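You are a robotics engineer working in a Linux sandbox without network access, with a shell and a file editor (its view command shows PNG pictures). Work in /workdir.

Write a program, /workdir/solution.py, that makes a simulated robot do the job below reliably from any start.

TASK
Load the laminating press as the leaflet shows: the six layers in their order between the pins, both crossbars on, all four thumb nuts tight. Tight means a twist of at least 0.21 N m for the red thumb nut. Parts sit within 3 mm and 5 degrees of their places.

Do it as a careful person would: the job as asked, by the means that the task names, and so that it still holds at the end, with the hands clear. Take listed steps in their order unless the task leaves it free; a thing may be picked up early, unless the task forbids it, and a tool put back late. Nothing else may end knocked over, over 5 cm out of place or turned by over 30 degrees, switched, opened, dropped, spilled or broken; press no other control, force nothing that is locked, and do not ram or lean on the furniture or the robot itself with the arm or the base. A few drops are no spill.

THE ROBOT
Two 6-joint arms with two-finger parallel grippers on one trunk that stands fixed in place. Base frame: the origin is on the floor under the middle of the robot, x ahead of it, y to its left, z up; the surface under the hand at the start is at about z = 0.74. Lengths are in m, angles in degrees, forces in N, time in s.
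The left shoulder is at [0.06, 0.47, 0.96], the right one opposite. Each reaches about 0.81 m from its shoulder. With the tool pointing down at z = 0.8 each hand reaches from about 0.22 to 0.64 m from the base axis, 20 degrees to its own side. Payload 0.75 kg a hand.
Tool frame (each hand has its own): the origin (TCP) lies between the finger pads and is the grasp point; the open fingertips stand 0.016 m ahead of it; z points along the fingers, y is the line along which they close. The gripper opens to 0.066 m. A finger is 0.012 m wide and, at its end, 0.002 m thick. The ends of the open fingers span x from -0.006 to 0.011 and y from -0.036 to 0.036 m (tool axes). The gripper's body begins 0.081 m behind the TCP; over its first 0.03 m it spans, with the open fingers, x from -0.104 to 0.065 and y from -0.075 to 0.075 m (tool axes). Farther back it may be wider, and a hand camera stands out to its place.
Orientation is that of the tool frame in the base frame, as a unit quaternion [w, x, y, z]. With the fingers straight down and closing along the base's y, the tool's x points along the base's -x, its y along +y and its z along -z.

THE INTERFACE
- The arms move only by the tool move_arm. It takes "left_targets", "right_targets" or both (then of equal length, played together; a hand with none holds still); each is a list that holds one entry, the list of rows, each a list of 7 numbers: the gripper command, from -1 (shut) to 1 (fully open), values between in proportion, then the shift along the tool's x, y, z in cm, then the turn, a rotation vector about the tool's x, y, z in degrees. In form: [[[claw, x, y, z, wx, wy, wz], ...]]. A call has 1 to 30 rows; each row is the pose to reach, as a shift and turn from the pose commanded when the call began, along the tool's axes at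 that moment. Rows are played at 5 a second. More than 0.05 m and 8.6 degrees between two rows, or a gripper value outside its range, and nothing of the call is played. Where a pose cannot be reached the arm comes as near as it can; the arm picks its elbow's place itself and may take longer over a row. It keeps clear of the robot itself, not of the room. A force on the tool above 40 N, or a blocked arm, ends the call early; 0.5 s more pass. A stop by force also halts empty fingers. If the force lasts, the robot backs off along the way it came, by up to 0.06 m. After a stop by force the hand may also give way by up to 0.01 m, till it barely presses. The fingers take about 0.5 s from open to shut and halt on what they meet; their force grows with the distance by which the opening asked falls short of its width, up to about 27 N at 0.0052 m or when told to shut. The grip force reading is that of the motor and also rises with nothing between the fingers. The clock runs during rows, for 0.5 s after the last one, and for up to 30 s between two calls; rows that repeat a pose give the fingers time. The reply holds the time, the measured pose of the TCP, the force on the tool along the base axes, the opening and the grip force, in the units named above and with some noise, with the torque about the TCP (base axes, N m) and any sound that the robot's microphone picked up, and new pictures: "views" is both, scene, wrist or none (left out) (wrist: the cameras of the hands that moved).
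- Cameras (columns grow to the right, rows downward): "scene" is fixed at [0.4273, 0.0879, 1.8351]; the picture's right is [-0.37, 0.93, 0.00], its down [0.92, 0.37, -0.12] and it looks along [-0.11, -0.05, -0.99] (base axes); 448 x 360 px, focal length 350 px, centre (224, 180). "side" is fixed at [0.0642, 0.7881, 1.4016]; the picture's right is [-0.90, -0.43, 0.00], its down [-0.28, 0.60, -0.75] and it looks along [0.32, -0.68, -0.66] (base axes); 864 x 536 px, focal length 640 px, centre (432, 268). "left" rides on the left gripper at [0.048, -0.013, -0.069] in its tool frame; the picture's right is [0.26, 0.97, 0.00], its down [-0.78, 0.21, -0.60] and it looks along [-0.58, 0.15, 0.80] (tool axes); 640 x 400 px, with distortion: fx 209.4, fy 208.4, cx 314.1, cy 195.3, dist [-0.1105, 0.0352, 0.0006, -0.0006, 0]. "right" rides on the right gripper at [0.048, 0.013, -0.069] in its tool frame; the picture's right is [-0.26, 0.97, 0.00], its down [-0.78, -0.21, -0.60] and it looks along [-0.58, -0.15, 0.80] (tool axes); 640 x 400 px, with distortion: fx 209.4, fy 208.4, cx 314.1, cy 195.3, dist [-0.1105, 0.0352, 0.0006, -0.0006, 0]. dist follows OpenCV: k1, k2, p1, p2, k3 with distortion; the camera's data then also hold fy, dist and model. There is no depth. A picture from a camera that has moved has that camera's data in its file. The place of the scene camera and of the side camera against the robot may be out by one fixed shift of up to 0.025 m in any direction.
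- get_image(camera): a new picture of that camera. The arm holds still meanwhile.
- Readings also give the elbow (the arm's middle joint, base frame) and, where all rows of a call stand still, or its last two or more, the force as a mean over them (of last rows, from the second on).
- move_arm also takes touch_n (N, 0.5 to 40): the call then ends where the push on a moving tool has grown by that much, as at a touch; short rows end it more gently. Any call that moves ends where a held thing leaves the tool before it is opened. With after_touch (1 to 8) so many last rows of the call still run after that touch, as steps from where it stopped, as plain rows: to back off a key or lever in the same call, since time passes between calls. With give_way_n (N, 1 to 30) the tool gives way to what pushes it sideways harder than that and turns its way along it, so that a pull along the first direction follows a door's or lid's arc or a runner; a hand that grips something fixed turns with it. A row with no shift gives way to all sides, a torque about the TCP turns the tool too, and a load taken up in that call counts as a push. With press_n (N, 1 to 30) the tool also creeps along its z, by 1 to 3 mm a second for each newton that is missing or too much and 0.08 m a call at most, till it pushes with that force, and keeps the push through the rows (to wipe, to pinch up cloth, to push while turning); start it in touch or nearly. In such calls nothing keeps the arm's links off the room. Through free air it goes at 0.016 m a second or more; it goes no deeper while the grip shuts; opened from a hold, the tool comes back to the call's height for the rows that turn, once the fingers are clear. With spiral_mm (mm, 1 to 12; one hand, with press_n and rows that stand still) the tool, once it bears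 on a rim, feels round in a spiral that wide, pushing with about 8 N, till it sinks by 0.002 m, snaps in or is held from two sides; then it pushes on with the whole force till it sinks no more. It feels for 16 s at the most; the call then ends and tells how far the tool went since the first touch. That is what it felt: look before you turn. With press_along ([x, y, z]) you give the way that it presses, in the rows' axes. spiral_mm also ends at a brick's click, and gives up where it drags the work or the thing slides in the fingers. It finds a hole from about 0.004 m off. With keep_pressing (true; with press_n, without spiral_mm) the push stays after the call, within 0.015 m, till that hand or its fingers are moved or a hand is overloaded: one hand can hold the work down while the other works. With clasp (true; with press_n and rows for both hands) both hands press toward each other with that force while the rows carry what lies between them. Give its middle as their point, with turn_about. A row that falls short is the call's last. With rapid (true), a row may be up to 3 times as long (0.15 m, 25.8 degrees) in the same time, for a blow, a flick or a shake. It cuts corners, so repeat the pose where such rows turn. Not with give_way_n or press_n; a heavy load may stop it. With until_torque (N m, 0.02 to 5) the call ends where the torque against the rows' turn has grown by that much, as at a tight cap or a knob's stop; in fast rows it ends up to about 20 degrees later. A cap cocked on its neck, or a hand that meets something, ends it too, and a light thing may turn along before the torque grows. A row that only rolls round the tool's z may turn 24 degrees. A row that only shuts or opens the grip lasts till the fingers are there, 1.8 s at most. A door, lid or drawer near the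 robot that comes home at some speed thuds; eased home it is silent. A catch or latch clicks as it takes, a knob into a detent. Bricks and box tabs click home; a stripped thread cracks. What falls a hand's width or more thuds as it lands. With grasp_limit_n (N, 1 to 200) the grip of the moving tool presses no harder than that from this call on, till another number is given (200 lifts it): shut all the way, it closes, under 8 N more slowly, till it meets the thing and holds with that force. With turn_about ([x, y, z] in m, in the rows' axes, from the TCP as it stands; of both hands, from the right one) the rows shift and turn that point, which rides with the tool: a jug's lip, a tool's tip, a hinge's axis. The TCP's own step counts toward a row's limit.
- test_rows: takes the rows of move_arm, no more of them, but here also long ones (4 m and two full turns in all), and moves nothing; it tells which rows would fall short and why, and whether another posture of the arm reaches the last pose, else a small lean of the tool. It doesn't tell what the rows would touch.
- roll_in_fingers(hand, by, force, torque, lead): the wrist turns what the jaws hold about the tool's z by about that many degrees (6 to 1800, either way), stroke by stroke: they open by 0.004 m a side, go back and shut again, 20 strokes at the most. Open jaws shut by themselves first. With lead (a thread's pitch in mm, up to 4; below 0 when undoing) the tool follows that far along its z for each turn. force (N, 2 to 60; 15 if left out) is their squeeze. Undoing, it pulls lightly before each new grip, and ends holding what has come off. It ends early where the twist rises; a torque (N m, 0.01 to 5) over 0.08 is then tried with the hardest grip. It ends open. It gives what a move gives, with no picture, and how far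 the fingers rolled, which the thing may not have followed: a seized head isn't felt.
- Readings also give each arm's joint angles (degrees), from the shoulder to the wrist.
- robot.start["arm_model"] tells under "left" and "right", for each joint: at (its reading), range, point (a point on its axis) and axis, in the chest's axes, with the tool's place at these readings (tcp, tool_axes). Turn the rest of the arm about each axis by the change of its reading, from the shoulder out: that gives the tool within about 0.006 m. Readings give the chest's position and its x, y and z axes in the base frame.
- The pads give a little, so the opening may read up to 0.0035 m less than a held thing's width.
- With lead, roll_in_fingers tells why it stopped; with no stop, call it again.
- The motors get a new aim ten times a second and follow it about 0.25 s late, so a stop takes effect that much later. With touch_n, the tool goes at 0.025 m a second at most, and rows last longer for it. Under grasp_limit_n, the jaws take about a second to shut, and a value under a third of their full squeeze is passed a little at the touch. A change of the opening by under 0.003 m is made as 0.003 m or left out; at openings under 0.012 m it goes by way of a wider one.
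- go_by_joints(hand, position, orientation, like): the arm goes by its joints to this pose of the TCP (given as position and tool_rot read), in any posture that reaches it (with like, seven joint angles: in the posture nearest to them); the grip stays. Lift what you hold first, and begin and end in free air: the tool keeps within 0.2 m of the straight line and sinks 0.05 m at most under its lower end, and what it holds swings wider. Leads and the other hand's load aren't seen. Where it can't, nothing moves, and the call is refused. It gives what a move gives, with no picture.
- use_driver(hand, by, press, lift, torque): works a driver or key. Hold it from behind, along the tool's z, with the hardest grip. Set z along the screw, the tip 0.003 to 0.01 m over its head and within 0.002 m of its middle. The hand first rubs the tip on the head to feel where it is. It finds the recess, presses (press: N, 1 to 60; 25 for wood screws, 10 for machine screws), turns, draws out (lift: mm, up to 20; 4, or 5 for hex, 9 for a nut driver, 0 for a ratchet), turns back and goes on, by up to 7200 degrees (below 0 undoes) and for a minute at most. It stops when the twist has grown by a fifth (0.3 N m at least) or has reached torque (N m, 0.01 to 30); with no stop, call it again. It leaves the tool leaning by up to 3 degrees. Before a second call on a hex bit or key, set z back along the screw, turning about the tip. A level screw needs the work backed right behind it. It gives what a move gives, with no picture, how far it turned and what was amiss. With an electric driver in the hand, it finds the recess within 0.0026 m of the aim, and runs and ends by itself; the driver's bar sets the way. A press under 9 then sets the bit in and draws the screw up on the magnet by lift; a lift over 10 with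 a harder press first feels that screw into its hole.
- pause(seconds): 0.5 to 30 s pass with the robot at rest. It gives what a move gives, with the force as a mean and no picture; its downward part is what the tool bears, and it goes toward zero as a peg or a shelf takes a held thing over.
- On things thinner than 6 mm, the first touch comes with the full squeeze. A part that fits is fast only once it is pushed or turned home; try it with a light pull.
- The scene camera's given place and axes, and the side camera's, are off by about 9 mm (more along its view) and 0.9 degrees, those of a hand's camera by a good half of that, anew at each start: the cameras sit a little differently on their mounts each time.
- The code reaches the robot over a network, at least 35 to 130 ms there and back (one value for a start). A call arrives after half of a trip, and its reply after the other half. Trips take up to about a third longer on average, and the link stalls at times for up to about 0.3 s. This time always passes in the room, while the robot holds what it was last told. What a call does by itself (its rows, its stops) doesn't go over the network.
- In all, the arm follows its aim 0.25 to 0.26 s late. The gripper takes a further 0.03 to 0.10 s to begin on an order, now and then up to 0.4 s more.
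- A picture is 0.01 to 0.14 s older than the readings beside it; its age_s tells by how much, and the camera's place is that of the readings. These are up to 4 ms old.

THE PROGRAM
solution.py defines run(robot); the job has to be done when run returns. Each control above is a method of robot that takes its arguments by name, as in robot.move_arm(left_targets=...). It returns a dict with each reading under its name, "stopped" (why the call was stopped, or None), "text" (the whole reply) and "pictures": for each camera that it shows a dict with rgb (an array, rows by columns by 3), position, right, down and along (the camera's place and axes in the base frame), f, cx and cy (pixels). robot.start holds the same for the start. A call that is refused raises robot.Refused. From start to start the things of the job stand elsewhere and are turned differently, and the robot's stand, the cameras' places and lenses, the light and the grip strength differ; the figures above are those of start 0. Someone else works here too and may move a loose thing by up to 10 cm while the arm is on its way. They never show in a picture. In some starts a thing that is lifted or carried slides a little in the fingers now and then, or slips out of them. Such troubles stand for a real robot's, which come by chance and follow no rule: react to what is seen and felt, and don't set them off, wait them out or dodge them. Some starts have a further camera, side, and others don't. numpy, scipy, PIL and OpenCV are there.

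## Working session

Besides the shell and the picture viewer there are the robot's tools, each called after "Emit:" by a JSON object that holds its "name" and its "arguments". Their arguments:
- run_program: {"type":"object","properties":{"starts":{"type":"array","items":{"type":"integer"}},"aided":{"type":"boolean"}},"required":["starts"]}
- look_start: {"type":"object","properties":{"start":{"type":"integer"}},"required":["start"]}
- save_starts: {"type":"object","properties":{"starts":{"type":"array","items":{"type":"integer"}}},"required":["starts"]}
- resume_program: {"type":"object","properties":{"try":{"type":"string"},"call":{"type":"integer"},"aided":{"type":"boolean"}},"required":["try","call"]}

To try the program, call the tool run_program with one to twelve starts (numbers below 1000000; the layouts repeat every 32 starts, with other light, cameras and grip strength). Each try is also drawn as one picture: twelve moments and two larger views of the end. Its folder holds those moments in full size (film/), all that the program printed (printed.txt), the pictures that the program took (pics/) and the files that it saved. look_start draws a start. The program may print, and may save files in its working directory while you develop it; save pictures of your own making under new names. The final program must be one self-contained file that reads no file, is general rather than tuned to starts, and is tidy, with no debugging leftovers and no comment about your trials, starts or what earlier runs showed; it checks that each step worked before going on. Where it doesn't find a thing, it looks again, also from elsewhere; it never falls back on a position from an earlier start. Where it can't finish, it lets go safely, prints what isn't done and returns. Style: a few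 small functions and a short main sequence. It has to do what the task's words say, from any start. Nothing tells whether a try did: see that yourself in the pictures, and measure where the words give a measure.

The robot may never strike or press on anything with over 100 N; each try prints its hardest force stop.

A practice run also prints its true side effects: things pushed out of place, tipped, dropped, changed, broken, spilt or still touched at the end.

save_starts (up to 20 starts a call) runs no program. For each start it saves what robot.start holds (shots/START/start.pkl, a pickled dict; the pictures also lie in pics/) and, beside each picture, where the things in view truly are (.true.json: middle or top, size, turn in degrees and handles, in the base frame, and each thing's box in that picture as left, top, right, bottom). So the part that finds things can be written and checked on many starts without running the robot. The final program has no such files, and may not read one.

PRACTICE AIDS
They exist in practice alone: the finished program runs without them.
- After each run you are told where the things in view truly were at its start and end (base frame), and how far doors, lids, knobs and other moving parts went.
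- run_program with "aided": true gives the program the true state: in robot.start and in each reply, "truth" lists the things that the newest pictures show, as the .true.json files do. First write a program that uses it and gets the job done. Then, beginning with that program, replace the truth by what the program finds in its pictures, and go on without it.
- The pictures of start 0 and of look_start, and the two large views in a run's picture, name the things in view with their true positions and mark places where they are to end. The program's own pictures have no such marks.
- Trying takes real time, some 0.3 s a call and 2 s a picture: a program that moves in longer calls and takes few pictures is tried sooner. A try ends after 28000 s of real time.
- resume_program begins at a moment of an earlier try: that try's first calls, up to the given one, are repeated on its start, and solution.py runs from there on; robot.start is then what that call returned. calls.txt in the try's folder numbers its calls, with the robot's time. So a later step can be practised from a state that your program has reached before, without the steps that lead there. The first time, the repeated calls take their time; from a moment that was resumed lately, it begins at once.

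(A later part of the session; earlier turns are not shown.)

```bash
cd /workdir && sed -n '1,16p;50,56p;150,185p' runs/041_start6016/trace.txt | cut -c1-200; echo ......; sed -n '285,455p' runs/041_start6016/trace.txt | cut -c1-230
```

```text
7 v0: scene bed <0.3286 0.0771 0.7852 y9.2 t0.0> 0.738 0.956
7 v0: scene cork pad <0.4200 -0.2540 0.7590 y75.0 t0.0> 0.687
7 v0: scene green backing strip <0.2580 -0.2150 0.7560 y75.0 t0.0> 0.248
7 v0: scene plywood core <0.2730 0.3760 0.7690 y150.0 t0.0> 0.874
7 v0: scene white laminate strip <0.2490 0.4030 0.7560 y99.0 t0.0> 0.544
7 v0: scene cork pad <0.4110 0.4240 0.7590 y99.0 t0.0> 0.656
7 v0: scene black caul <0.2670 -0.2180 0.7720 y102.0 t0.0> 0.574
7 v0: scene crossbar <0.5210 -0.0030 0.7580 y93.0 t0.0> 0.647
7 v0: scene crossbar <0.5090 0.1650 0.7580 y93.0 t0.0> 0.589
7 v0: scene thumb nut <0.5760 0.3280 0.7580 y0.0 t0.0> 0.877
7 v0: scene thumb nut <0.5460 -0.2090 0.7580 y0.0 t0.0> 0.822
7 v0: scene thumb nut <0.4740 0.2800 0.7580 y0.0 t0.0> 0.821
7 v0: scene thumb nut <0.4350 -0.0530 0.7580 y0.0 t0.0> 0.801
10 v1: calib left 0.88 [0.0037 -0.0328 0.002 0.95 1.89 -2.88]
12 v2: calib left 0.88 [-0.0003 0.0002 0.0003 0.0543 -0.0226 0.0625]
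14 v3: calib left 0.86 [-0.0006 0.0001 0.0005 0.11 -0.062 -0.0521]
85 v28:   bed [0.27 1.36 0.0447 -0.055 0.12 -0.0534] 0.832
101 v29: scene bed <0.3127 0.0508 0.7700 y10.6 t0.0> 0.467 0.945
101 v29: scene green backing strip <0.2580 -0.2150 0.7560 y75.0 t0.0> 0.246
101 v29: DRAGGED right [-0.015 -0.026 0.] <0.3289 0.0770 0.7701 y9.3 t0.2> <0.3127 0.0508 0.7705 y10.6 t0.0> 1.12
104 v30:   measure black caul <0.2700 -0.2210 0.7720 y102.0 t0.0> 0.643 <0.2698 -0.2199 0.7732 y102.1 t0.1> 0.899 <0.2681 -0.2217 0.7765 y102.6 t6.4> 0.965 [([0.285, -0.252, 0.765], 102.0, 0)]
104 v30:   measure green backing strip <0.2590 -0.2180 0.7560 y75.0 t0.0> 0.29 <0.2578 -0.2184 0.7561 y76.6 t0.1> 0.991 <0.2579 -0.2185 0.7559 y76.7 t1.5> 0.986 [([0.273, -0.25, 0.755], -104.0, 0)]
104 v30: PLAN green backing strip right 0.306 0.558 black caul
293 v70:   measure crossbar <0.5200 0.0000 0.7580 y93.0 t0.0> 0.868 <0.5214 -0.0033 0.7564 y92.2 t0.3> 0.989 <0.5214 -0.0033 0.7563 y92.1 t1.2> 0.988 [([0.538, -0.037, 0.749], -88.0, 0)]
293 v70:   measure thumb nut <0.4746 0.2811 0.7536 y0.0 t0.0> 0.772 <0.4753 0.2830 0.7544 y0.0 t0.0> 1 <0.4753 0.2830 0.7539 y0.1 t2.0> 1 [([0.494, 0.248, 0.749], 86.0, 0)]
293 v70:   measure crossbar <0.5080 0.1660 0.7580 y93.0 t0.0> 0.882 <0.5093 0.1663 0.7577 y94.4 t0.0> 0.995 <0.5091 0.1664 0.7578 y94.4 t1.5> 0.994 [([0.528, 0.132, 0.749], -86.0, 0)]
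293 v70: PLAN crossbar left 0.583 0.512 0 <0.0030 0.0000 0.0060 y180.0 t0.0> None
297 v71:   near [-0.10 0.27 -0.0191 -0. -0. -0.11] 0.0272 [([0.545, 0.157, 0.749], -86.0, 0)]
297 v71: TROUBLE the crossbar is not where it was
304 v72: scene bed <0.3127 0.0508 0.7706 y10.6 t0.0> 0.392 0.938
304 v72: scene crossbar <0.5240 0.1920 0.7580 y90.0 t0.0> 0.438
307 v73:   measure thumb nut <0.4743 0.2820 0.7544 y0.0 t0.0> 0.815 <0.4748 0.2826 0.7546 y-0.0 t0.0> 0.982 <0.4748 0.2826 0.7543 y-0.0 t1.9> 0.982 [([0.494, 0.248, 0.749], 86.0, 0)]
307 v73:   measure crossbar <0.5250 0.1910 0.7580 y93.0 t0.0> 0.881 <0.5262 0.1914 0.7580 y94.2 t0.0> 0.995 <0.5260 0.1914 0.7581 y94.2 t1.6> 0.995 [([0.545, 0.157, 0.749], -86.0, 0)]
307 v73: PLAN crossbar left 0.583 0.512 0 <0.0030 0.0000 0.0060 y180.0 t0.0> None
311 v74:   near [0.12 0.27 0.0868 0.0001 0.0015 -0.0341] 0.899 [([0.545, 0.157, 0.749], -86.0, 0)]
312 v74:   at [0.0517 0.44 1.11 -0.033 -0.0658 -0.0065]
316 v75:   watch [0.41 0.0959 -0.32 0.40 0.0689 -0.0748] 0.865 0.0269
319 v76:   watch [-0.0031 0.0064 0.0704 -0.22 0.0488 0.039] 0.847 0.0269
319 v76:   bed [0.12 -0.35 0.67 -0.0021 0.20 -0.0461] 0.762
321 v77:   watch [0.0013 -0.004 -0.0146 0.0989 -0.001 -0.0054] 0.863 0.0269
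321 v77:   bed [0.36 -0.23 0.80 -0.0726 0.22 0.0725] 0.743
324 v77:   entered [0.20 0.0831 1.09 -0.0708 0.0325 -0.0055]
325 v77:   wiggled [-0.0166 0.21 2.60 0.0061 0.0069 0.13]
326 v78:   watch [-0.0579 -0.0092 0.0483 -0.10 -0.007 -0.0206] 0.882 0.0269
326 v78:   depth 10.6
327 v78:   low [-0.29 -0.0444 -3.10 0.19 -0.0226 0.0897]
332 v79:   bed [-0.66 0.17 -0.19 -0.0461 -0.0173 -0.0145] 0.871
332 v79: SEATED crossbar [-0.0132 -0.38 -0.85 -0.0021 0.0047 -0.65] 0.862 0.827 [([0.276, 0.009, 0.825], 100.0, 0)]
338 v80:   measure thumb nut <0.4340 -0.0560 0.7580 y0.0 t0.0> 0.889 <0.4351 -0.0548 0.7543 y-0.2 t0.0> 0.929 <0.4351 -0.0548 0.7541 y-0.0 t1.4> 0.947 [([0.451, -0.089, 0.749], -55.0, 0)]
338 v80: ASIDE thumb nut right <0.4960 -0.2480 0.7580 y0.0 t0.0> 0 <0.0021 0.0021 0.0060 y-135.0 t0.0>
342 v81:   near [-0.93 -0.29 1.79 0.0002 -0.0003 0.] 0.986 [([0.451, -0.089, 0.749], -55.0, 0)]
343 v81:   at [-0.80 0.26 -1.04 0.0463 0.0307 -0.13]
358 v82:   bed [0.29 0.20 0.0818 -0.0613 -0.0187 0.0566] 0.849
373 v83: scene bed <0.3027 0.0149 0.7690 y5.5 t0.0> 0.359 0.915
373 v83: DRAGGED left [-0. -0.036 0.] <0.3126 0.0504 0.7703 y10.6 t0.0> <0.3027 0.0149 0.7705 y5.5 t0.0> 1.12
376 v84:   measure crossbar <0.5204 -0.0003 0.7564 y93.0 t0.0> 0.813 <0.5221 -0.0009 0.7573 y92.3 t0.0> 0.998 <0.5220 -0.0009 0.7573 y92.3 t1.4> 0.998 [([0.538, -0.037, 0.749], -88.0, 0)]
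376 v84: PLAN crossbar right 0.647 0.555 2.76 <-0.0076 0.0007 0.0037 y-5.0 t24.0> None
380 v85:   near [0.94 3.56 -1.15 0.79 0.0964 -0.24] 0.998 [([0.538, -0.037, 0.749], -88.0, 0)]
381 v85:   at [0.71 0.78 -1.72 -0.16 -0.067 -0.35]
......
543 v126:   bed [0.25 0.17 0.39 0.0731 0.10 -0.0353] 0.982
546 v126:   entered [-0.0928 -1.36 -7.46 0.68 0.0237 -0.0298]
547 v126:   wiggled [-0.0275 -2.04 -7.50 0.90 -0.41 0.22]
548 v127:   watch [-0.0151 0.0104 0.0267 0.10 -0.0557 0.] 0.939 0.0286
548 v127:   depth 0.462
550 v128:   watch [-0.0151 -0.0146 0.0243 0.0046 0.0636 0.] 0.985 0.0286
550 v128:   bed [0.0763 -0.25 0.39 0.0072 0.13 -0.0033] 0.989
552 v128:   entered [0.59 -1.96 -7.59 0.67 -0.0175 0.14]
553 v128:   wiggled [-0.47 -2.93 -7.65 1.09 -0.15 -0.007]
554 v129:   watch [0.064 -0.0016 -0.0945 0.0138 -0.11 0.] 0.893 0.0286
554 v129:   depth 0.457
556 v130:   watch [-0.0534 -0.0004 0.0721 0.0012 0.0324 0.] 0.954 0.0286
556 v130:   bed [-0.0902 0.0513 0.42 0.0586 0.17 0.0456] 0.97
558 v130:   entered [-0.14 0.19 0.86 -0.41 -0.0549 -0.0616]
559 v130:   wiggled [-0.62 0.51 3.54 -0.32 0.0367 0.12]
560 v131:   watch [0.0241 0.0078 -0.0452 0.0109 -0.0458 0.] 0.923 0.0286
560 v131:   depth 11.6
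561 v131:   low [-0.67 -0.19 -5.29 -0.0676 -0.0391 0.0212]
566 v132:   bed [0.0185 -0.17 0.0325 -0.11 0.0921 -0.0041] 0.979
566 v132: SEATED thumb nut [0.0963 -0.47 -0.044 -0.0162 -0.009 0.0041] 0.879 0.991 [([0.371, 0.036, 0.851], 143.0, 0)]
572 v133:   bed [-0.0781 0.36 -0.17 -0.11 0.16 -0.0377] 0.964
575 v134:   bed [0.0707 0.0735 0.29 -0.13 0.0576 -0.0826] 0.789
575 v134:   nut [-0.46 0.0251 0.0259 0.0016 0.0352 -0.] 0.95 0.089 [([0.27, -0.073, 0.851], 163.0, 0)]
580 v134:   stroke 320 320 0.03 0.0269 0.0016 [3]
582 v135:   bed [-1.03 -0.97 0.0728 0.0579 0.0167 0.36] 0.886
582 v135:   nut [0.81 -0.94 0.11 -0.0034 0.044 0.] 0.929 0.088 [([0.27, -0.074, 0.85], -162.0, 0)]
587 v135:   stroke 320 320 0.06 0.0267 0.001 [6]
589 v136:   bed [-0.79 -1.11 -0.0892 0.11 0.0211 0.0819] 0.898
589 v136:   nut [0.62 -1.00 -0.018 0.035 0.009 0.] 0.893 0.087 [([0.27, -0.075, 0.849], -122.0, 0)]
591 v136: TROUBLE the fingers missed a thumb nut
599 v137: scene bed <0.2675 -0.0171 0.7745 y9.9 t0.0> 0.215 0.796
602 v138:   bed [-1.70 -0.60 -1.50 0.0689 -0.43 0.18] 0.752
605 v139:   bed [-0.16 0.0284 -1.16 -0.092 -0.21 0.0436] 0.629
605 v139:   nut [-0.51 -1.20 -1.19 0.0009 0.028 -0.] 0.961 0.0869 [([0.236, -0.109, 0.847], -156.0, 1)]
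610 v139:   stroke 320 320 0.09 0.0286 0.0016 [9]
612 v140:   bed [-0.26 0.0919 -0.83 0.13 -0.34 -0.34] 0.542
612 v140:   bed [-0.70 0.78 0.0383 0.22 0.0516 -1.89] 0.657
612 v140:   nut [-0. 0. 0. -0. 0. -0.] 0 0.0846 [([0.219, -0.01, 0.849], -108.0, 1)]
612 v140: TROUBLE a thumb nut is not on its stud
619 v141: scene bed <0.2678 -0.0168 0.7763 y9.9 t0.0> 0.218 0.785
622 v142:   bed [-1.92 -0.74 -1.40 -0.0966 -0.44 0.13] 0.746
625 v143:   bed [-0.25 0.0666 -1.71 -0.0774 -0.25 -0.0399] 0.623
625 v143:   nut [-0.29 -1.10 0.85 0.0206 0.0103 -0.] 0.943 0.0846 [([0.236, -0.109, 0.845], -117.0, 1)]
630 v143:   stroke 320 320 0.05 0.0274 0.0014 [5]
632 v144:   bed [-1.14 -0.82 -0.98 0.0078 -0.26 -0.40] 0.522
632 v144:   bed [-0.0809 -1.19 0.14 -0.0383 -0.0048 0.59] 0.581
632 v144:   nut [0. 0. 0. 0. 0. 0.] 0 0.0844 [([0.327, 0.007, 0.85], 147.0, 1)]
632 v144: TROUBLE a thumb nut is not on its stud
639 v145: scene bed <0.2651 -0.0182 0.7698 y9.8 t0.0> 0.227 0.783
642 v146:   bed [0.0403 -0.36 -1.35 -0.074 -0.35 0.14] 0.757
645 v147:   bed [-0.56 0.40 -0.91 0.12 -0.26 -0.0017] 0.591
645 v147:   nut [-0.35 -0.87 -0.24 0.0012 0.039 -0.] 0.913 0.0844 [([0.235, -0.109, 0.844], -73.0, 1)]
651 v147:   stroke 320 320 0.02 0.0286 0.0006 [2]
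653 v148:   bed [-0.36 -0.31 -0.21 -0.0886 -0.36 -0.41] 0.529
653 v148:   bed [-0.10 -3.45 -0.17 0.0003 -0.0079 0.61] 0.612
653 v148:   nut [-0. 0. -0. -0. 0. 0.] 0 0.083 [([0.327, 0.007, 0.85], 147.0, 1)]
653 v148: TROUBLE a thumb nut is not on its stud
660 v149: scene bed <0.2673 -0.0175 0.7775 y9.9 t0.0> 0.224 0.77
663 v150:   bed [-2.32 -0.91 -1.49 -0.0795 -0.47 0.17] 0.752
666 v151:   bed [-0.30 0.38 -1.34 0.0125 -0.27 0.0293] 0.59
666 v151:   nut [-0.50 -0.81 0.22 0.0298 0.0526 0.] 0.953 0.083 [([0.235, -0.11, 0.843], -30.0, 1)]
673 v151:   stroke 320 320 0.1 0.0286 0.0012 [-2, 10]
675 v152:   bed [-0.0508 0.0384 0.11 -0.14 -0.47 -0.55] 0.562
675 v152:   nut [2.21 -0.28 -1.55 0.0226 0.0386 0.] 0.771 0.0821 [([0.235, -0.11, 0.842], 15.0, 1)]
706 v152:   stroke 320 320 0.11 0.0286 0.0005 [11, 9, 11, 3, 6, 6, 5, 8, 9, 9, 5, 11, 8, 3, 7, 10, 4, 4, 5, 0, -1, 2, 1, 2, 9, 3, 7]
708 v153:   bed [-0.26 0.33 0.74 -0.18 0.0016 -0.21] 0.53
708 v153:   bed [0.10 -4.04 -0.0311 -0.0476 -0.021 0.78] 0.6
708 v153:   nut [-0. -0. -0. -0. -0. 0.] 0 0.0795 [([0.327, 0.007, 0.85], 147.0, 1)]
708 v153: TROUBLE a thumb nut is not on its stud
715 v154: scene bed <0.2675 -0.0178 0.7771 y10.1 t0.0> 0.221 0.745
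718 v155:   bed [-2.34 -0.90 -1.27 -0.0739 -0.33 0.0483] 0.738
721 v156:   bed [0.95 0.0334 -1.16 -0.15 -0.22 0.13] 0.588
721 v156:   nut [0.0136 -1.64 0.59 0.0306 0.0421 0.] 0.902 0.0795 [([0.236, -0.11, 0.841], 60.0, 1)]
807 v156:   stroke 320 320 0.13 0.0286 0.001 [7, 6, 6, 9, 8, 1, 10, 13, 10, 11, 10, 2, 11, 2, -1, 12, 2, 11, 3, 10, 11, 4, 6, 11, 8, 3, 1, 7, 7, 0, 0, 5, 9, 0, 5, 8, 7, 6, 4, 6, 5, 5, -1, 1, 1, 6, 7, 7, 7, 8, 11, 9, 9, 7, 9, 8, 8,
809 v157:   bed [-0.78 0.47 -0.69 -0.0978 -0.0119 -0.54] 0.521
809 v157:   bed [-1.09 2.46 0.49 0.0761 -0.0011 -2.03] 0.628
809 v157:   nut [-0. 0. 0. 0. -0. -0.] 0 0.079 [([0.219, -0.012, 0.849], -108.0, 1)]
809 v157: TROUBLE a thumb nut is not on its stud
816 v158: scene bed <0.2658 -0.0184 0.7715 y10.0 t0.0> 0.225 0.774
819 v159:   bed [0.34 1.84 -0.91 0.55 0.54 -0.0706] 0.814
822 v160:   bed [0.0267 -0.82 -0.30 0.11 0.26 0.27] 0.922
822 v160:   nut [-0.88 0.71 9.74 -0.0568 0.0199 0.] 0.965 0.079 [([0.327, 0.007, 0.85], 147.0, 1)]
907 v160:   stroke 320 320 0.12 0.0308 0.0005 [4, 7, 4, 4, 5, 5, 3, 5, 8, 6, 6, 2, 7, 3, 8, 5, 5, 6, 5, 5, 7, 8, 4, 7, 10, 4, 5, 6, 8, 11, 12, 11, 4, 9, 9, 7, 7, 6, 5, 9, 11, 7, 6, 7, 3, 9, 6, 7, 8, 6, 4, 10, 4, 7, 9, 6, 5, 7, 4, 
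909 v161:   bed [0.74 -0.026 -0.61 -0.0237 0.68 -0.026] 0.865
909 v161:   nut [0.20 1.33 -0.10 -0.006 -0.0023 -0.] 0.918 0.0876 [([0.327, 0.007, 0.849], -174.0, 1)]
991 v161:   stroke 320 320 0.11 0.0294 0.0005 [4, 9, 9, 2, 3, 4, 6, 5, 4, 11, 5, 8, 3, 9, 3, 6, 2, 6, 5, 6, 6, 3, 3, 7, 10, 2, 8, 6, 5, 7, 8, 5, 7, 3, 8, 4, 4, 6, 5, 1, 9, 7, 10, 5, 6, 8, 5, 8, 4, 8, 7, 8, 5, 7, 8, 6, 6, 7, 4, 8, 
993 v162:   bed [-0.0236 -0.15 -0.45 0.0068 0.75 0.0238] 0.842
993 v162:   nut [0.24 1.06 -0.0283 -0.0261 -0.0302 -0.] 0.927 0.0864 [([0.327, 0.007, 0.848], -142.0, 1)]
1080 v162:   stroke 320 320 0.13 0.0286 0.0003 [2, 2, 7, 5, 12, 1, 3, 4, 5, 4, 5, 8, 8, 4, 4, 7, 7, 8, 1, 5, 5, 5, 5, 5, 3, 4, 5, 11, 6, 11, 9, 9, 7, 4, 9, 8, 5, 13, 3, 7, 8, 2, 8, 7, 7, 3, 6, 2, 7, 3, 5, 3, 5, 5, 4, -1, 5, 3, 4, 
1082 v163:   bed [0.21 -0.26 -0.60 -0.0203 0.72 0.11] 0.846
1082 v163:   nut [0.27 0.86 0.22 -0.0062 -0.0013 0.] 0.885 0.0852 [([0.327, 0.007, 0.847], -104.0, 1)]
1164 v163:   stroke 320 320 0.13 0.0286 0.0006 [5, 2, 1, 2, 3, 3, 6, 5, 4, 7, 7, 1, 5, 4, 3, 7, 3, 4, 6, 6, 6, 7, 6, 7, 6, 6, 11, 7, 12, 12, 7, 10, 7, 11, 11, 8, 9, 9, 10, 7, 13, 12, 7, 4, 9, 7, 6, 10, 8, 8, 11, 11, 6, 10, 8, 4, 8
1166 v164:   bed [0.43 -0.22 -0.74 0.0219 0.73 0.0232] 0.855
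1166 v164:   nut [0.12 0.94 -0.10 0.0052 0.0177 -0.] 0.873 0.0843 [([0.326, 0.008, 0.846], -59.0, 1)]
1248 v164:   stroke 320 320 0.13 0.0286 0.0004 [7, 4, 4, 5, 8, 5, 3, 5, 6, 8, 8, 6, 1, 4, 2, 7, 3, 5, 5, 4, 9, 6, 2, 10, 4, 8, 11, 3, 7, 8, 6, 9, 8, 9, 13, 9, 9, 9, 10, 6, 6, 4, 8, 8, 11, 10, 8, 6, 9, 7, 8, 8, 7, 8, 6, 4, 9, 7, 3,
1250 v165:   bed [0.0222 -0.16 -0.64 0.0071 0.70 0.0422] 0.84
1250 v165:   nut [0.22 0.73 0.28 -0.0038 -0.0176 0.] 0.826 0.0831 [([0.326, 0.008, 0.845], -15.0, 1)]
1332 v165:   stroke 320 320 0.11 0.0286 0.0001 [5, 10, 6, 6, 9, 9, 3, 5, 9, 8, 8, 8, 8, 8, 4, 5, 6, 7, 3, 4, 0, 7, 3, 6, 3, 6, 4, 4, 7, 5, 3, 5, 11, 11, 8, 9, 9, 10, 4, 7, 5, 8, 8, 8, 8, 5, 8, 8, 7, 5, 6, 8, 3, 9, 5, 1, 1, 6, 5, 8
1334 v166:   bed [0.15 -0.0748 -0.61 0.0415 0.75 -0.0502] 0.854
1334 v166:   nut [-0.0521 0.92 -0.26 0.0162 -0.0046 -0.] 0.865 0.0823 [([0.326, 0.008, 0.844], 30.0, 1)]
1416 v166:   stroke 320 320 0.12 0.0286 0.0014 [2, 6, 4, 5, 7, 3, 6, 4, 6, 7, 6, 7, 5, 7, 5, 3, 5, 3, 4, 9, 5, 6, 5, 5, 3, 3, 4, 8, 9, 9, 10, 4, 7, 8, 8, 6, 10, 11, 8, 7, 7, 8, 7, 9, 3, 7, 8, 3, 9, 8, 10, 6, 7, 6, 8, 7, 7, 9, 7, 1
1417 v166: SCREWED 2240 0.12 0.0809
1426 v167:   bed [-1.03 -1.52 -1.63 0.12 0.42 0.40] 0.76
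1429 v168:   bed [-0.96 -0.39 -1.79 0.12 0.0658 -0.15] 0.571
1429 v168:   nut [1.92 0.83 -1.39 -0.0703 -0.0211 -0.] 0.825 0.0891 [([0.217, -0.011, 0.849], -107.0, 2)]
1434 v168: TROUBLE the fingers missed a thumb nut
1442 v169: scene bed <0.2743 -0.0040 0.7726 y3.2 t0.0> 0.246 0.76
1445 v170:   bed [1.69 1.02 -1.10 0.23 0.61 0.0596] 0.818
1448 v171:   bed [0.44 0.10 -0.52 0.13 0.22 -0.17] 0.707
1448 v171:   nut [0.35 1.43 0.47 -0.0553 -0.0531 -0.] 0.929 0.0877 [([0.231, 0.01, 0.849], -115.0, 2)]
1453 v171:   stroke 320 320 0.06 0.0286 0.0006 [6]
1455 v172:   bed [1.36 0.26 -0.89 -0.0006 0.16 0.14] 0.771
1455 v172:   nut [1.55 0.26 0.79 0.0323 0.0252 0.] 0.964 0.087 [([0.23, 0.01, 0.848], -69.0, 1)]
1462 v172:   stroke 320 0 0.37 0.0286 0.0007 [37]
1463 v172: SCREWED 320 0.37 0.0867
1472 v173:   bed [-0.41 -1.33 -2.04 0.0679 0.52 -0.0914] 0.778
1475 v174:   bed [0.59 0.32 -1.94 0.35 0.39 -0.16] 0.844
1475 v174:   nut [-0.29 0.0937 -0.10 0.0507 -0.0284 0.] 0.945 0.089 [([0.344, -0.084, 0.85], -99.0, 1)]
1480 v174: TROUBLE the fingers missed a thumb nut
1488 v175: scene bed <0.2679 -0.0117 0.7771 y176.4 t0.0> 0.234 0.734
1491 v176:   bed [2.24 1.11 -1.20 -0.0093 0.36 0.18] 0.742
1494 v177:   bed [-0.0361 0.71 -1.27 0.26 0.39 0.0446] 0.863
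1494 v177:   nut [-0.48 0.24 -0.42 0.0644 -0.0186 0.] 0.985 0.0889 [([0.333, -0.099, 0.85], -103.0, 1)]
1498 v177: TROUBLE the fingers missed a thumb nut
1506 v178: scene bed <0.2665 -0.0226 0.7751 y170.4 t0.0> 0.238 0.734
1509 v179:   bed [1.72 1.21 -1.53 -0.0033 0.50 0.13] 0.747
1512 v180:   bed [0.0241 0.51 -0.44 -0.0822 0.0006 0.13] 0.882
1512 v180:   nut [-1.48 0.21 0.0355 0.0418 0.0002 0.] 0.908 0.0885 [([0.326, -0.115, 0.85], -109.0, 1)]
1518 v180:   stroke 320 320 0.07 0.0251 0.0043 [7]
1520 v181:   bed [0.50 0.51 -0.28 -0.13 0.0799 -1.09] 0.316
1520 v181:   bed [-1.69 0.34 0.31 0.0769 -0.0412 -2.71] 0.12
1520 v181: TROUBLE the press bed is not where it was
1527 v182: scene bed <0.2657 -0.0277 0.7743 y169.2 t0.0> 0.247 0.722
1530 v183:   bed [0.91 1.39 -1.66 -0.0018 0.45 0.40] 0.754
1533 v184:   bed [0.60 0.49 -0.62 0.0501 0.0573 -0.0322] 0.879
1533 v184:   nut [-1.16 0.42 0.0486 0.0293 -0.0283 -0.] 0.923 0.0875 [([0.324, -0.121, 0.849], -60.0, 1)]
1538 v184:   TEXT move_arm stopped in row 4 (right hand): the held thing left the tool; the commanded pose is now the measured one
1538 v184: TROUBLE the right wrist was stopped
1545 v185: scene bed <0.2659 -0.0256 0.7733 y169.5 t0.0> 0.242 0.703
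1548 v186:   bed [1.57 1.31 -1.71 -0.0564 0.42 0.38] 0.747
1551 v187:   bed [-0.0759 0.39 -0.50 0.0167 0.0511 0.0011] 0.862
1551 v187:   nut [-1.17 0.0607 -0.19 0.0248 -0.0115 -0.] 0.951 0.0875 [([0.325, -0.118, 0.849], -120.0, 1)]
1558 v187:   TEXT move_arm stopped in row 9 (right hand): the torque grew by the amount asked; the commanded pose is now the measured one
1558 v187: TROUBLE the right wrist was stopped
1565 v188: scene bed <0.2654 -0.0249 0.7750 y169.0 t0.0> 0.247 0.706
1568 v189:   bed [1.08 1.62 -1.75 0.0332 0.52 0.33] 0.764
1571 v190:   bed [0.22 0.30 -0.95 0.0744 0.17 0.0301] 0.884
1571 v190:   nut [-0.68 0.51 -0.60 0.0278 -0.0221 0.] 0.975 0.0873 [([0.324, -0.118, 0.849], 50.0, 1)]
1577 v190:   stroke 320 320 0.04 0.0285 0.0038 [4]
1579 v191:   bed [0.67 1.79 -1.76 -0.036 0.90 0.37] 0.828
1579 v191:   nut [-0.39 -0.99 0.0585 -0.0242 -0.0212 0.] 0.893 0.0856 [([0.324, -0.119, 0.847], 97.0, 1)]
1582 v191:   TEXT move_arm stopped in row 6 (right hand): the torque grew by the amount asked; the commanded pose is now the measured one
1582 v191: TROUBLE the right wrist was stopped
1589 v192: scene bed <0.2653 -0.0271 0.7727 y168.8 t0.0> 0.247 0.73
1592 v193:   bed [0.93 1.13 -1.76 -0.0011 0.42 0.50] 0.75
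1595 v194:   bed [0.38 0.23 -1.14 0.0205 0.20 -0.0092] 0.873
1595 v194:   nut [-0.60 0.63 0.23 0.0264 0.0088 0.] 0.939 0.0857 [([0.324, -0.12, 0.848], 130.0, 1)]
1599 v194:   TEXT move_arm stopped in row 8 (right hand): the torque grew by the amount asked; the commanded pose is now the measured one
1599 v194: TROUBLE the right wrist was stopped
1607 v195: scene bed <0.2651 -0.0273 0.7736 y168.7 t0.0> 0.242 0.715
1610 v196:   bed [0.91 1.08 -1.62 0.0305 0.46 0.43] 0.765
1613 v197:   bed [0.57 0.26 -1.09 0.0004 0.20 -0.0313] 0.888
1613 v197:   nut [-0.64 0.52 0.35 0.0151 -0.011 -0.] 0.905 0.0859 [([0.323, -0.12, 0.848], 148.0, 1)]
1618 v197:   TEXT move_arm stopped in row 6 (right hand): the held thing left the tool; the commanded pose is now the measured one
1618 v197: TROUBLE the right wrist was stopped
1624 v197: cpu 153
```

```bash
cd /workdir && cat src/p3_arm.py
```

```text
# ---------------------------------------------------------------- the arms

FULL_OPENING, FINGER_END = 0.066, 0.016
DOWN = turn(y=180)
LOWEST = np.array([-170, -100, 26, -100, 12, -170])
HIGHEST = np.array([170, 69, 152, 100, 122, 170])
AIM_LIMITS = LOWEST - (4, 3, 10, 30, 8, 4), HIGHEST + (4, 0.6, 6, 30, 3, 4)


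def finger_edges(opening):
    """Points and directions of the fingers' silhouette in the hand's camera, in the tool frame."""
    lines = [((8.1, 0.1, 16), (-2.0, 0.1, 16), 8), ((8.1, 1.4, 16), (13.1, 17.3, -14), 20),
             ((-2.0, 0.1, 16), (-23.4, 6.1, -44), 40)]
    points = np.vstack([np.linspace(a, b, n + 2)[1:-1] for a, b, n in lines]) / 1000 + (0, opening / 2, 0)
    steps = np.vstack([[np.subtract(b, a) / n] * n for a, b, n in lines]) / 1000
    return np.vstack([points, points * (1, -1, 1)]), np.vstack([steps, steps * (1, -1, 1)])


def finger_blind(side):
    """What a finger hides from the hand's camera."""
    corners = [(8, 0, 16), (-2, 0, 16), (9, 2, 16), (-29, 7.5, -60), (20, 7.5, -60), (15, 3, -14),
               (30, 60, -40), (-29, 60, -40), (30, 60, -60), (-29, 60, -60)]
    return Solid(np.multiply(corners, (0.001, 0.001 * side, 0.001)), spacing=1)


class Arm:
    """One arm. Poses are true ones: the readings, corrected by what the calibration found."""

    def __init__(self, robot, side):
        self.robot, self.side, self.sign = robot, side, 1 if side == "right" else -1
        model = robot.start["arm_model"][side]
        shoulder, elbow, wrist = np.array(model["point"])[[1, 3, 5]]
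        self.shoulder = shoulder + np.round(robot.start["chest position"], 3)
        self.upper, self.forearm, self.hand = norm(elbow - shoulder), norm(wrist - elbow), norm(model["tcp"] - wrist)
        ahead, _, up = apply(turn(z=-self.sign * model["at"][0]), elbow - shoulder)
        self.kink = np.degrees(np.arctan2(ahead, up)) - model["at"][1]
        self.bias, self.drift, self.base = np.zeros(6), np.zeros(6), np.eye(4)
        self.blinds = {side: finger_blind(side) for side in (-1, 1)}
        self.claw, self.table_colour = 1.0, 0.0
        self.berth = 0.012  # the room that the hand leaves round the robot's stand
        self.load = self.grasp = None
        self.read(robot.start)
        self.aim = self.joints.copy()
        self.mount = self.finger_mount = inv(self.pose) @ camera_pose(robot.start["pictures"][side])

    def forward(self, joints):
        a, b, c, d, e, f = joints * np.array([self.sign, 1, 1, self.sign, 1, self.sign])
        return (shift(*self.shoulder) @ turn(z=a) @ turn(y=b + self.kink) @ shift(z=self.upper) @ turn(y=c - self.kink)
                @ shift(z=self.forearm) @ turn(z=d) @ turn(y=e) @ turn(z=f) @ shift(z=self.hand))

    def pose_at(self, joints):
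        return self.base @ self.forward(joints + self.bias)

    def joints_for(self, pose):
        x, y, z = pose[:3, 3] - self.base[:3, 3] - self.hand * pose[:3, 2] - self.shoulder
        bend = np.arccos(np.clip((x * x + y * y + z * z - self.upper ** 2 - self.forearm ** 2)
                                 / (2 * self.upper * self.forearm), -1, 1))
        rise = np.arctan2(np.hypot(x, y), z) - np.arctan2(np.sin(bend), self.upper / self.forearm + np.cos(bend))
        swing, rise, bend = np.degrees([np.arctan2(y, x), rise, bend])
        w = (turn(z=swing) @ turn(y=rise + bend)).T @ pose
        roll, twist = np.degrees([np.arctan2(w[1, 2], w[0, 2]), np.arctan2(w[2, 1], -w[2, 0])])
        pitch = np.degrees(np.arccos(np.clip(w[2, 2], -1, 1)))
        return np.array([self.sign * swing, rise - self.kink, bend + self.kink,
                         self.sign * roll, pitch, self.sign * twist]) - self.bias

    def reaches(self, pose):
        joints = self.joints_for(pose)
        return bool(((joints > LOWEST) & (joints < HIGHEST)).all())

    def read(self, reply):
        """Takes in a reply. The coarse joint readings are refined by the finer one of the position."""
        self.reply, self.opening = reply, reply[self.side + "_opening"]
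        joints = np.delete(np.array(reply[self.side + "_joint angles"], float), 2)
        here = self.forward(joints)[:3, 3]
        rates = np.array([self.forward(joints + step)[:3, 3] - here for step in np.eye(6) * 0.01]).T / 0.01
        miss = reply[self.side + "_position"] - here
        self.joints = joints + rates.T @ np.linalg.solve(rates @ rates.T + np.eye(3) * 2e-5, miss)
        self.pose = self.pose_at(self.joints)

    def play(self, aims, **options):
        """Sends joint aims as rows. Tells whether they all ran."""
        for first in range(0, len(aims), 30):
            part, origin = aims[first:first + 30], self.forward(self.aim)
            rows = [[self.claw, *(gap(origin, self.forward(aim)) * np.repeat([100, 1], 3)).tolist()] for aim in part]
            reply = self.robot.move_arm(**{self.side + "_targets": [rows]}, **options)
            self.read(reply)
            self.aim = part[-1]
            if reply["stopped"] or "out of reach" in reply["text"]:
                self.aim = self.joints.copy()
                self.berth += 0.005 * ("robot's body" in reply["text"])
                return False
        return True

    def anchor(self):
        """Orders the present pose outright, so that the pose from which rows count is known exactly."""
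        pose = self.forward(self.aim)
        rotation = np.roll(Rotation.from_matrix(pose[:3, :3]).as_quat(), 1)
        self.read(self.robot.go_by_joints(hand=self.side, position=pose[:3, 3].tolist(), orientation=rotation.tolist(),
                                          like=np.insert(self.aim, 2, 0).tolist()))

    def lag(self, joints, way):
        """How far sag and friction keep the joints from their aims when they move that way (-1, 0 or 1)."""
        radius = norm((self.forward(joints)[:3, 3] - self.shoulder)[:2])
        sag = np.array([0, 3.2 * radius - 0.2, 0.4, 0, 0, -0.05])
        return self.drift + sag - way * np.array([0.14, 1.9 * radius + 0.18, 0.38, 0.15, 0.26, 0.17])

    def follow(self, path, rest=1, **options):
        """Goes through joint angles, leading each joint by its lag. Tells which joints were to move."""
        aims, reached, way = [self.aim], self.joints.copy(), np.zeros(6)
        for joints in path:
            moving = abs(joints - reached) > 0.04
            way[moving], reached[moving] = np.sign(joints - reached)[moving], joints[moving]
            aim = np.clip(reached - self.lag(reached, way), *AIM_LIMITS)
            step = gap(self.forward(aims[-1]), self.forward(aim))
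            aims += list(np.linspace(aims[-1], aim, 2 + int(max(norm(step[:3]) / 0.045, norm(step[3:]) / 8)))[1:])
        if not self.play(aims[1:] + aims[-1:] * rest, **options):
            raise Trouble(f"the {self.side} arm was stopped on its way")
        return way != 0

    def path_to(self, pose, speed):
        """Joint angles along an arc round the shoulder, eased at both ends."""
        def polar(of):
            x, y, z = of[:3, 3] - self.shoulder
            swing = np.degrees(np.arctan2(y, x))
            return np.r_[swing, np.hypot(x, y), z, apply(turn(z=-swing), of[:3, 2])]

        first, last = np.r_[polar(self.pose), self.joints[5]], np.r_[polar(pose), self.joints_for(pose)[5]]
        travel = norm(pose[:3, 3] - self.pose[:3, 3]) / (0.2 * speed)
        rows = int(np.ceil(1.5 * max(travel, (abs(last - first)[[0, 6]].sum() + 60 * norm((last - first)[3:6])) / 10)))
        path = []
        for share in (1 - np.cos(np.linspace(0, np.pi, rows + 1)[1:])) / 2:
            swing, radius, height, *axis, twist = first + (last - first) * share
            frame = shift(radius, 0, height)
            frame[:3, 2] = axis / norm(axis)
            path.append(np.r_[self.joints_for(shift(*self.shoulder) @ turn(z=swing) @ frame)[:5], twist])
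        return path

    def move(self, pose, speed=0.2):
        if speed > 0.05:
            self.drift = np.zeros(6)
        self.follow(self.path_to(pose, speed), rest=1 if speed > 0.05 else 4)

    def trimmed(self, pose):
        """Joint angles that bring the tool over the pose by the wrist alone, which has the least friction."""
        def place(at):
            return np.r_[at[:2, 3] + FINGER_END * at[:2, 2], turn_of(at @ inv(pose))[2]]

        wrist = np.eye(6)[3:]
        rates = np.array([place(self.pose_at(self.joints + step)) - place(self.pose) for step in wrist]).T
        return self.joints + np.clip(np.linalg.solve(rates, place(pose) - place(self.pose)), -2, 2) @ wrist

    def settle(self, pose, within=0.0005):
        """Corrects until the tool is at the pose."""
        for _ in range(10):
            miss = gap(self.pose, pose)
            offset = (pose - self.pose)[:3] @ (0, 0, FINGER_END, 1)
            if norm(offset[:2]) > 0.002 or abs(offset[2]) > 0.0008 + within or norm(miss[3:5]) > 0.8:
                joints = self.joints_for(pose)
            elif norm(offset[:2]) > within or abs(miss[5]) > 500 * within:
                joints = self.trimmed(pose)
            else:
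                return
            moved = self.follow(np.linspace(self.joints, joints, 3)[1:], rest=4)
            self.drift += 0.4 * moved * np.clip(self.joints - joints, -0.3, 0.3)

    def relax(self):
        """Aims at the present pose, so that the arm neither pushes nor creeps."""
        self.follow([self.joints])

    def roll(self, angle):
        """Turns the last joint to that angle, clockwise seen from above. Gives the twist that it meets."""
        last = np.r_[self.aim[:5], self.sign * angle]
        aims = np.linspace(self.aim, last, 2 + int(norm(last - self.aim) / 23))
        if not self.play([*aims[1:], last], until_torque=0.6):
            raise Trouble(f"the {self.side} wrist was stopped")
        return self.reply[self.side + "_ft_torque"][2]

    def wiggle(self):
        """Circles the wrist a little, so that a part that bears on a rim finds its way in."""
        self.play([self.aim + 0.8 * np.sin(t / 6) * np.r_[0, 0, 0, np.cos(t), np.sin(t), np.sin(1.7 * t)]
                   for t in np.linspace(0, 6 * np.pi, 25)] + [self.aim] * 2)

    def grip(self, opening, force=200):
        self.claw = float(np.clip(2 * opening / FULL_OPENING - 1, -1, 1))
        for _ in range(3):
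            self.play([self.aim] * (1 if opening else 2), grasp_limit_n=force)
            if abs(self.opening - opening) < 0.003 or self.reply[self.side + "_gripper_force"] > 6:
                return

    def look(self):
        reply = self.robot.get_image(camera=self.side)
        blinds = [(self.pose @ shift(y=side * self.opening / 2), solid) for side, solid in self.blinds.items()]
        return View(reply["pictures"][self.side], self.pose @ self.mount, self.table_colour, blinds)


def camera_pose(picture):
    pose = shift(*picture["position"])
    pose[:3, :3] = Rotation.from_matrix(np.c_[picture["right"], picture["down"], picture["along"]]).as_matrix()
    return pose


def upright(arm, x, y, z, twist=0.0):
    """The tool pointing down at a place, with the arm's last joint at about that angle."""
    swing = np.degrees(np.arctan2(y - arm.shoulder[1], x - arm.shoulder[0]))
    return shift(x, y, z) @ turn(z=swing - arm.sign * twist) @ DOWN


def park(arm):
    """Takes the arm up and out to its side, where it hides nothing."""
    aside = upright(arm, arm.shoulder[0] + 0.03, arm.shoulder[1] - arm.sign * 0.3, TABLE + 0.28)
    if norm(arm.pose[:3, 3] - aside[:3, 3]) > 0.06:
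        arm.move(aside)
        arm.anchor()


# ---------------------------------------------------------------- calibration

# How far short of the bed and how high above the table the hand is, and how far it is twisted.
VIEWPOINTS = [(0.06, 0.25, 0), (0.08, 0.19, -50), (0, 0.23, -130), (0.14, 0.18, 0), (0, 0.23, 130), (0.02, 0.18, 60)]


def find_mount(arm, view):
    """Where the camera sits on the hand, by the fingers in its picture, and how well they fit."""
    edges, spread = finger_edges(arm.opening), np.repeat([0.01, 0.5], 3)
    fits = [fit_outline([view], lambda *_: edges, arm.pose @ shift(*offset), arm.pose, spread, (12, 8, 5, 3, 2))
            for offset in itertools.product((-0.006, 0, 0.006), repeat=3)]
    tool, share = best_of(fits)
    return inv(tool) @ view.pose, share


def solve_errors(arm, bed, sightings):
    """Finds the joint offsets, base shift and camera mount that explain the sightings of the bed."""
    def misses(errors):
        arm.bias, arm.base, arm.mount = errors[:6], shift(*errors[6:9]), nudge(np.eye(4), errors[9:]) @ arm.finger_mount
        return np.concatenate([weight @ gap(seen, inv(arm.pose_at(joints) @ arm.mount) @ bed.pose)
                               for joints, seen, weight in sightings] + [errors / spread])

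    spread = np.array([1.5, 0.4, 0.4, 3, 3, 3, 0.03, 0.03, 0.004, 0.0002, 0.0002, 0.0003, 0.2, 0.2, 0.2])
    misses(least_squares(misses, np.zeros(15), x_scale=spread, loss="soft_l1").x)
    arm.pose = arm.pose_at(arm.joints)


def sight_bed(arm, view, bed, guess):
    """The joint angles, the bed's pose before the camera and the weight of that; None if it is not made out."""
    spread = np.repeat([0.02, 4], 3)
    steps = np.random.default_rng(0).normal(size=(30, 6)) * np.linspace(0.15 * spread, 0.6 * spread, 30)
    guess, _ = view.fit(bed, guess, spread, (), [nudge(guess, step) for step in steps], (12, 8, 6, 4, 3, 3, 2))
    seen, share = view.fit(bed, guess, spread, reaches=(2, 2))
    note('calib', arm.side, round(share, 2), gap(bed.pose, seen))  #DBG
    if share < 0.55:
        return None
    doubt = inv(view.certainty) + np.diag(np.repeat([0.0003, 0.12], 3) ** 2)
    return arm.joints, inv(view.pose) @ seen, np.linalg.cholesky(inv(doubt)).T


def calibrate(arm, bed):
    """Looks at the bed with the wrist turned in several ways and learns the arm's errors from it."""
    toward = bed.pose[:2, 3] - arm.shoulder[:2]
    sightings, mounts = [], []
    for back, height, twist in VIEWPOINTS:
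        x, y = arm.shoulder[:2] + arm.base[:2, 3] + toward / norm(toward) * (min(norm(toward), 0.55) - back)
        arm.move(upright(arm, x, y, TABLE + height, twist))
        view, guess = arm.look(), bed.pose
        if len(mounts) < 3:
            mounts.append(find_mount(arm, view))
            arm.finger_mount, _ = best_of(mounts)
        if not sightings:
            view.balance((x, y))
            arm.table_colour = view.table_colour
            guess = facing(view.search(bed, guess[:2, 3], (0.09, 0.09), BED_TOP, 0.003)[0], guess)
        sighting = sight_bed(arm, view, bed, guess)
        if sighting:
            sightings.append(sighting)
            solve_errors(arm, bed, sightings)
    note('bias', arm.bias, arm.base[:3, 3], gap(arm.finger_mount, arm.mount), [round(m[1], 2) for m in mounts])  #DBG
    if len(sightings) < 3:
        raise Trouble(f"the {arm.side} hand's camera does not make out the press bed")
```

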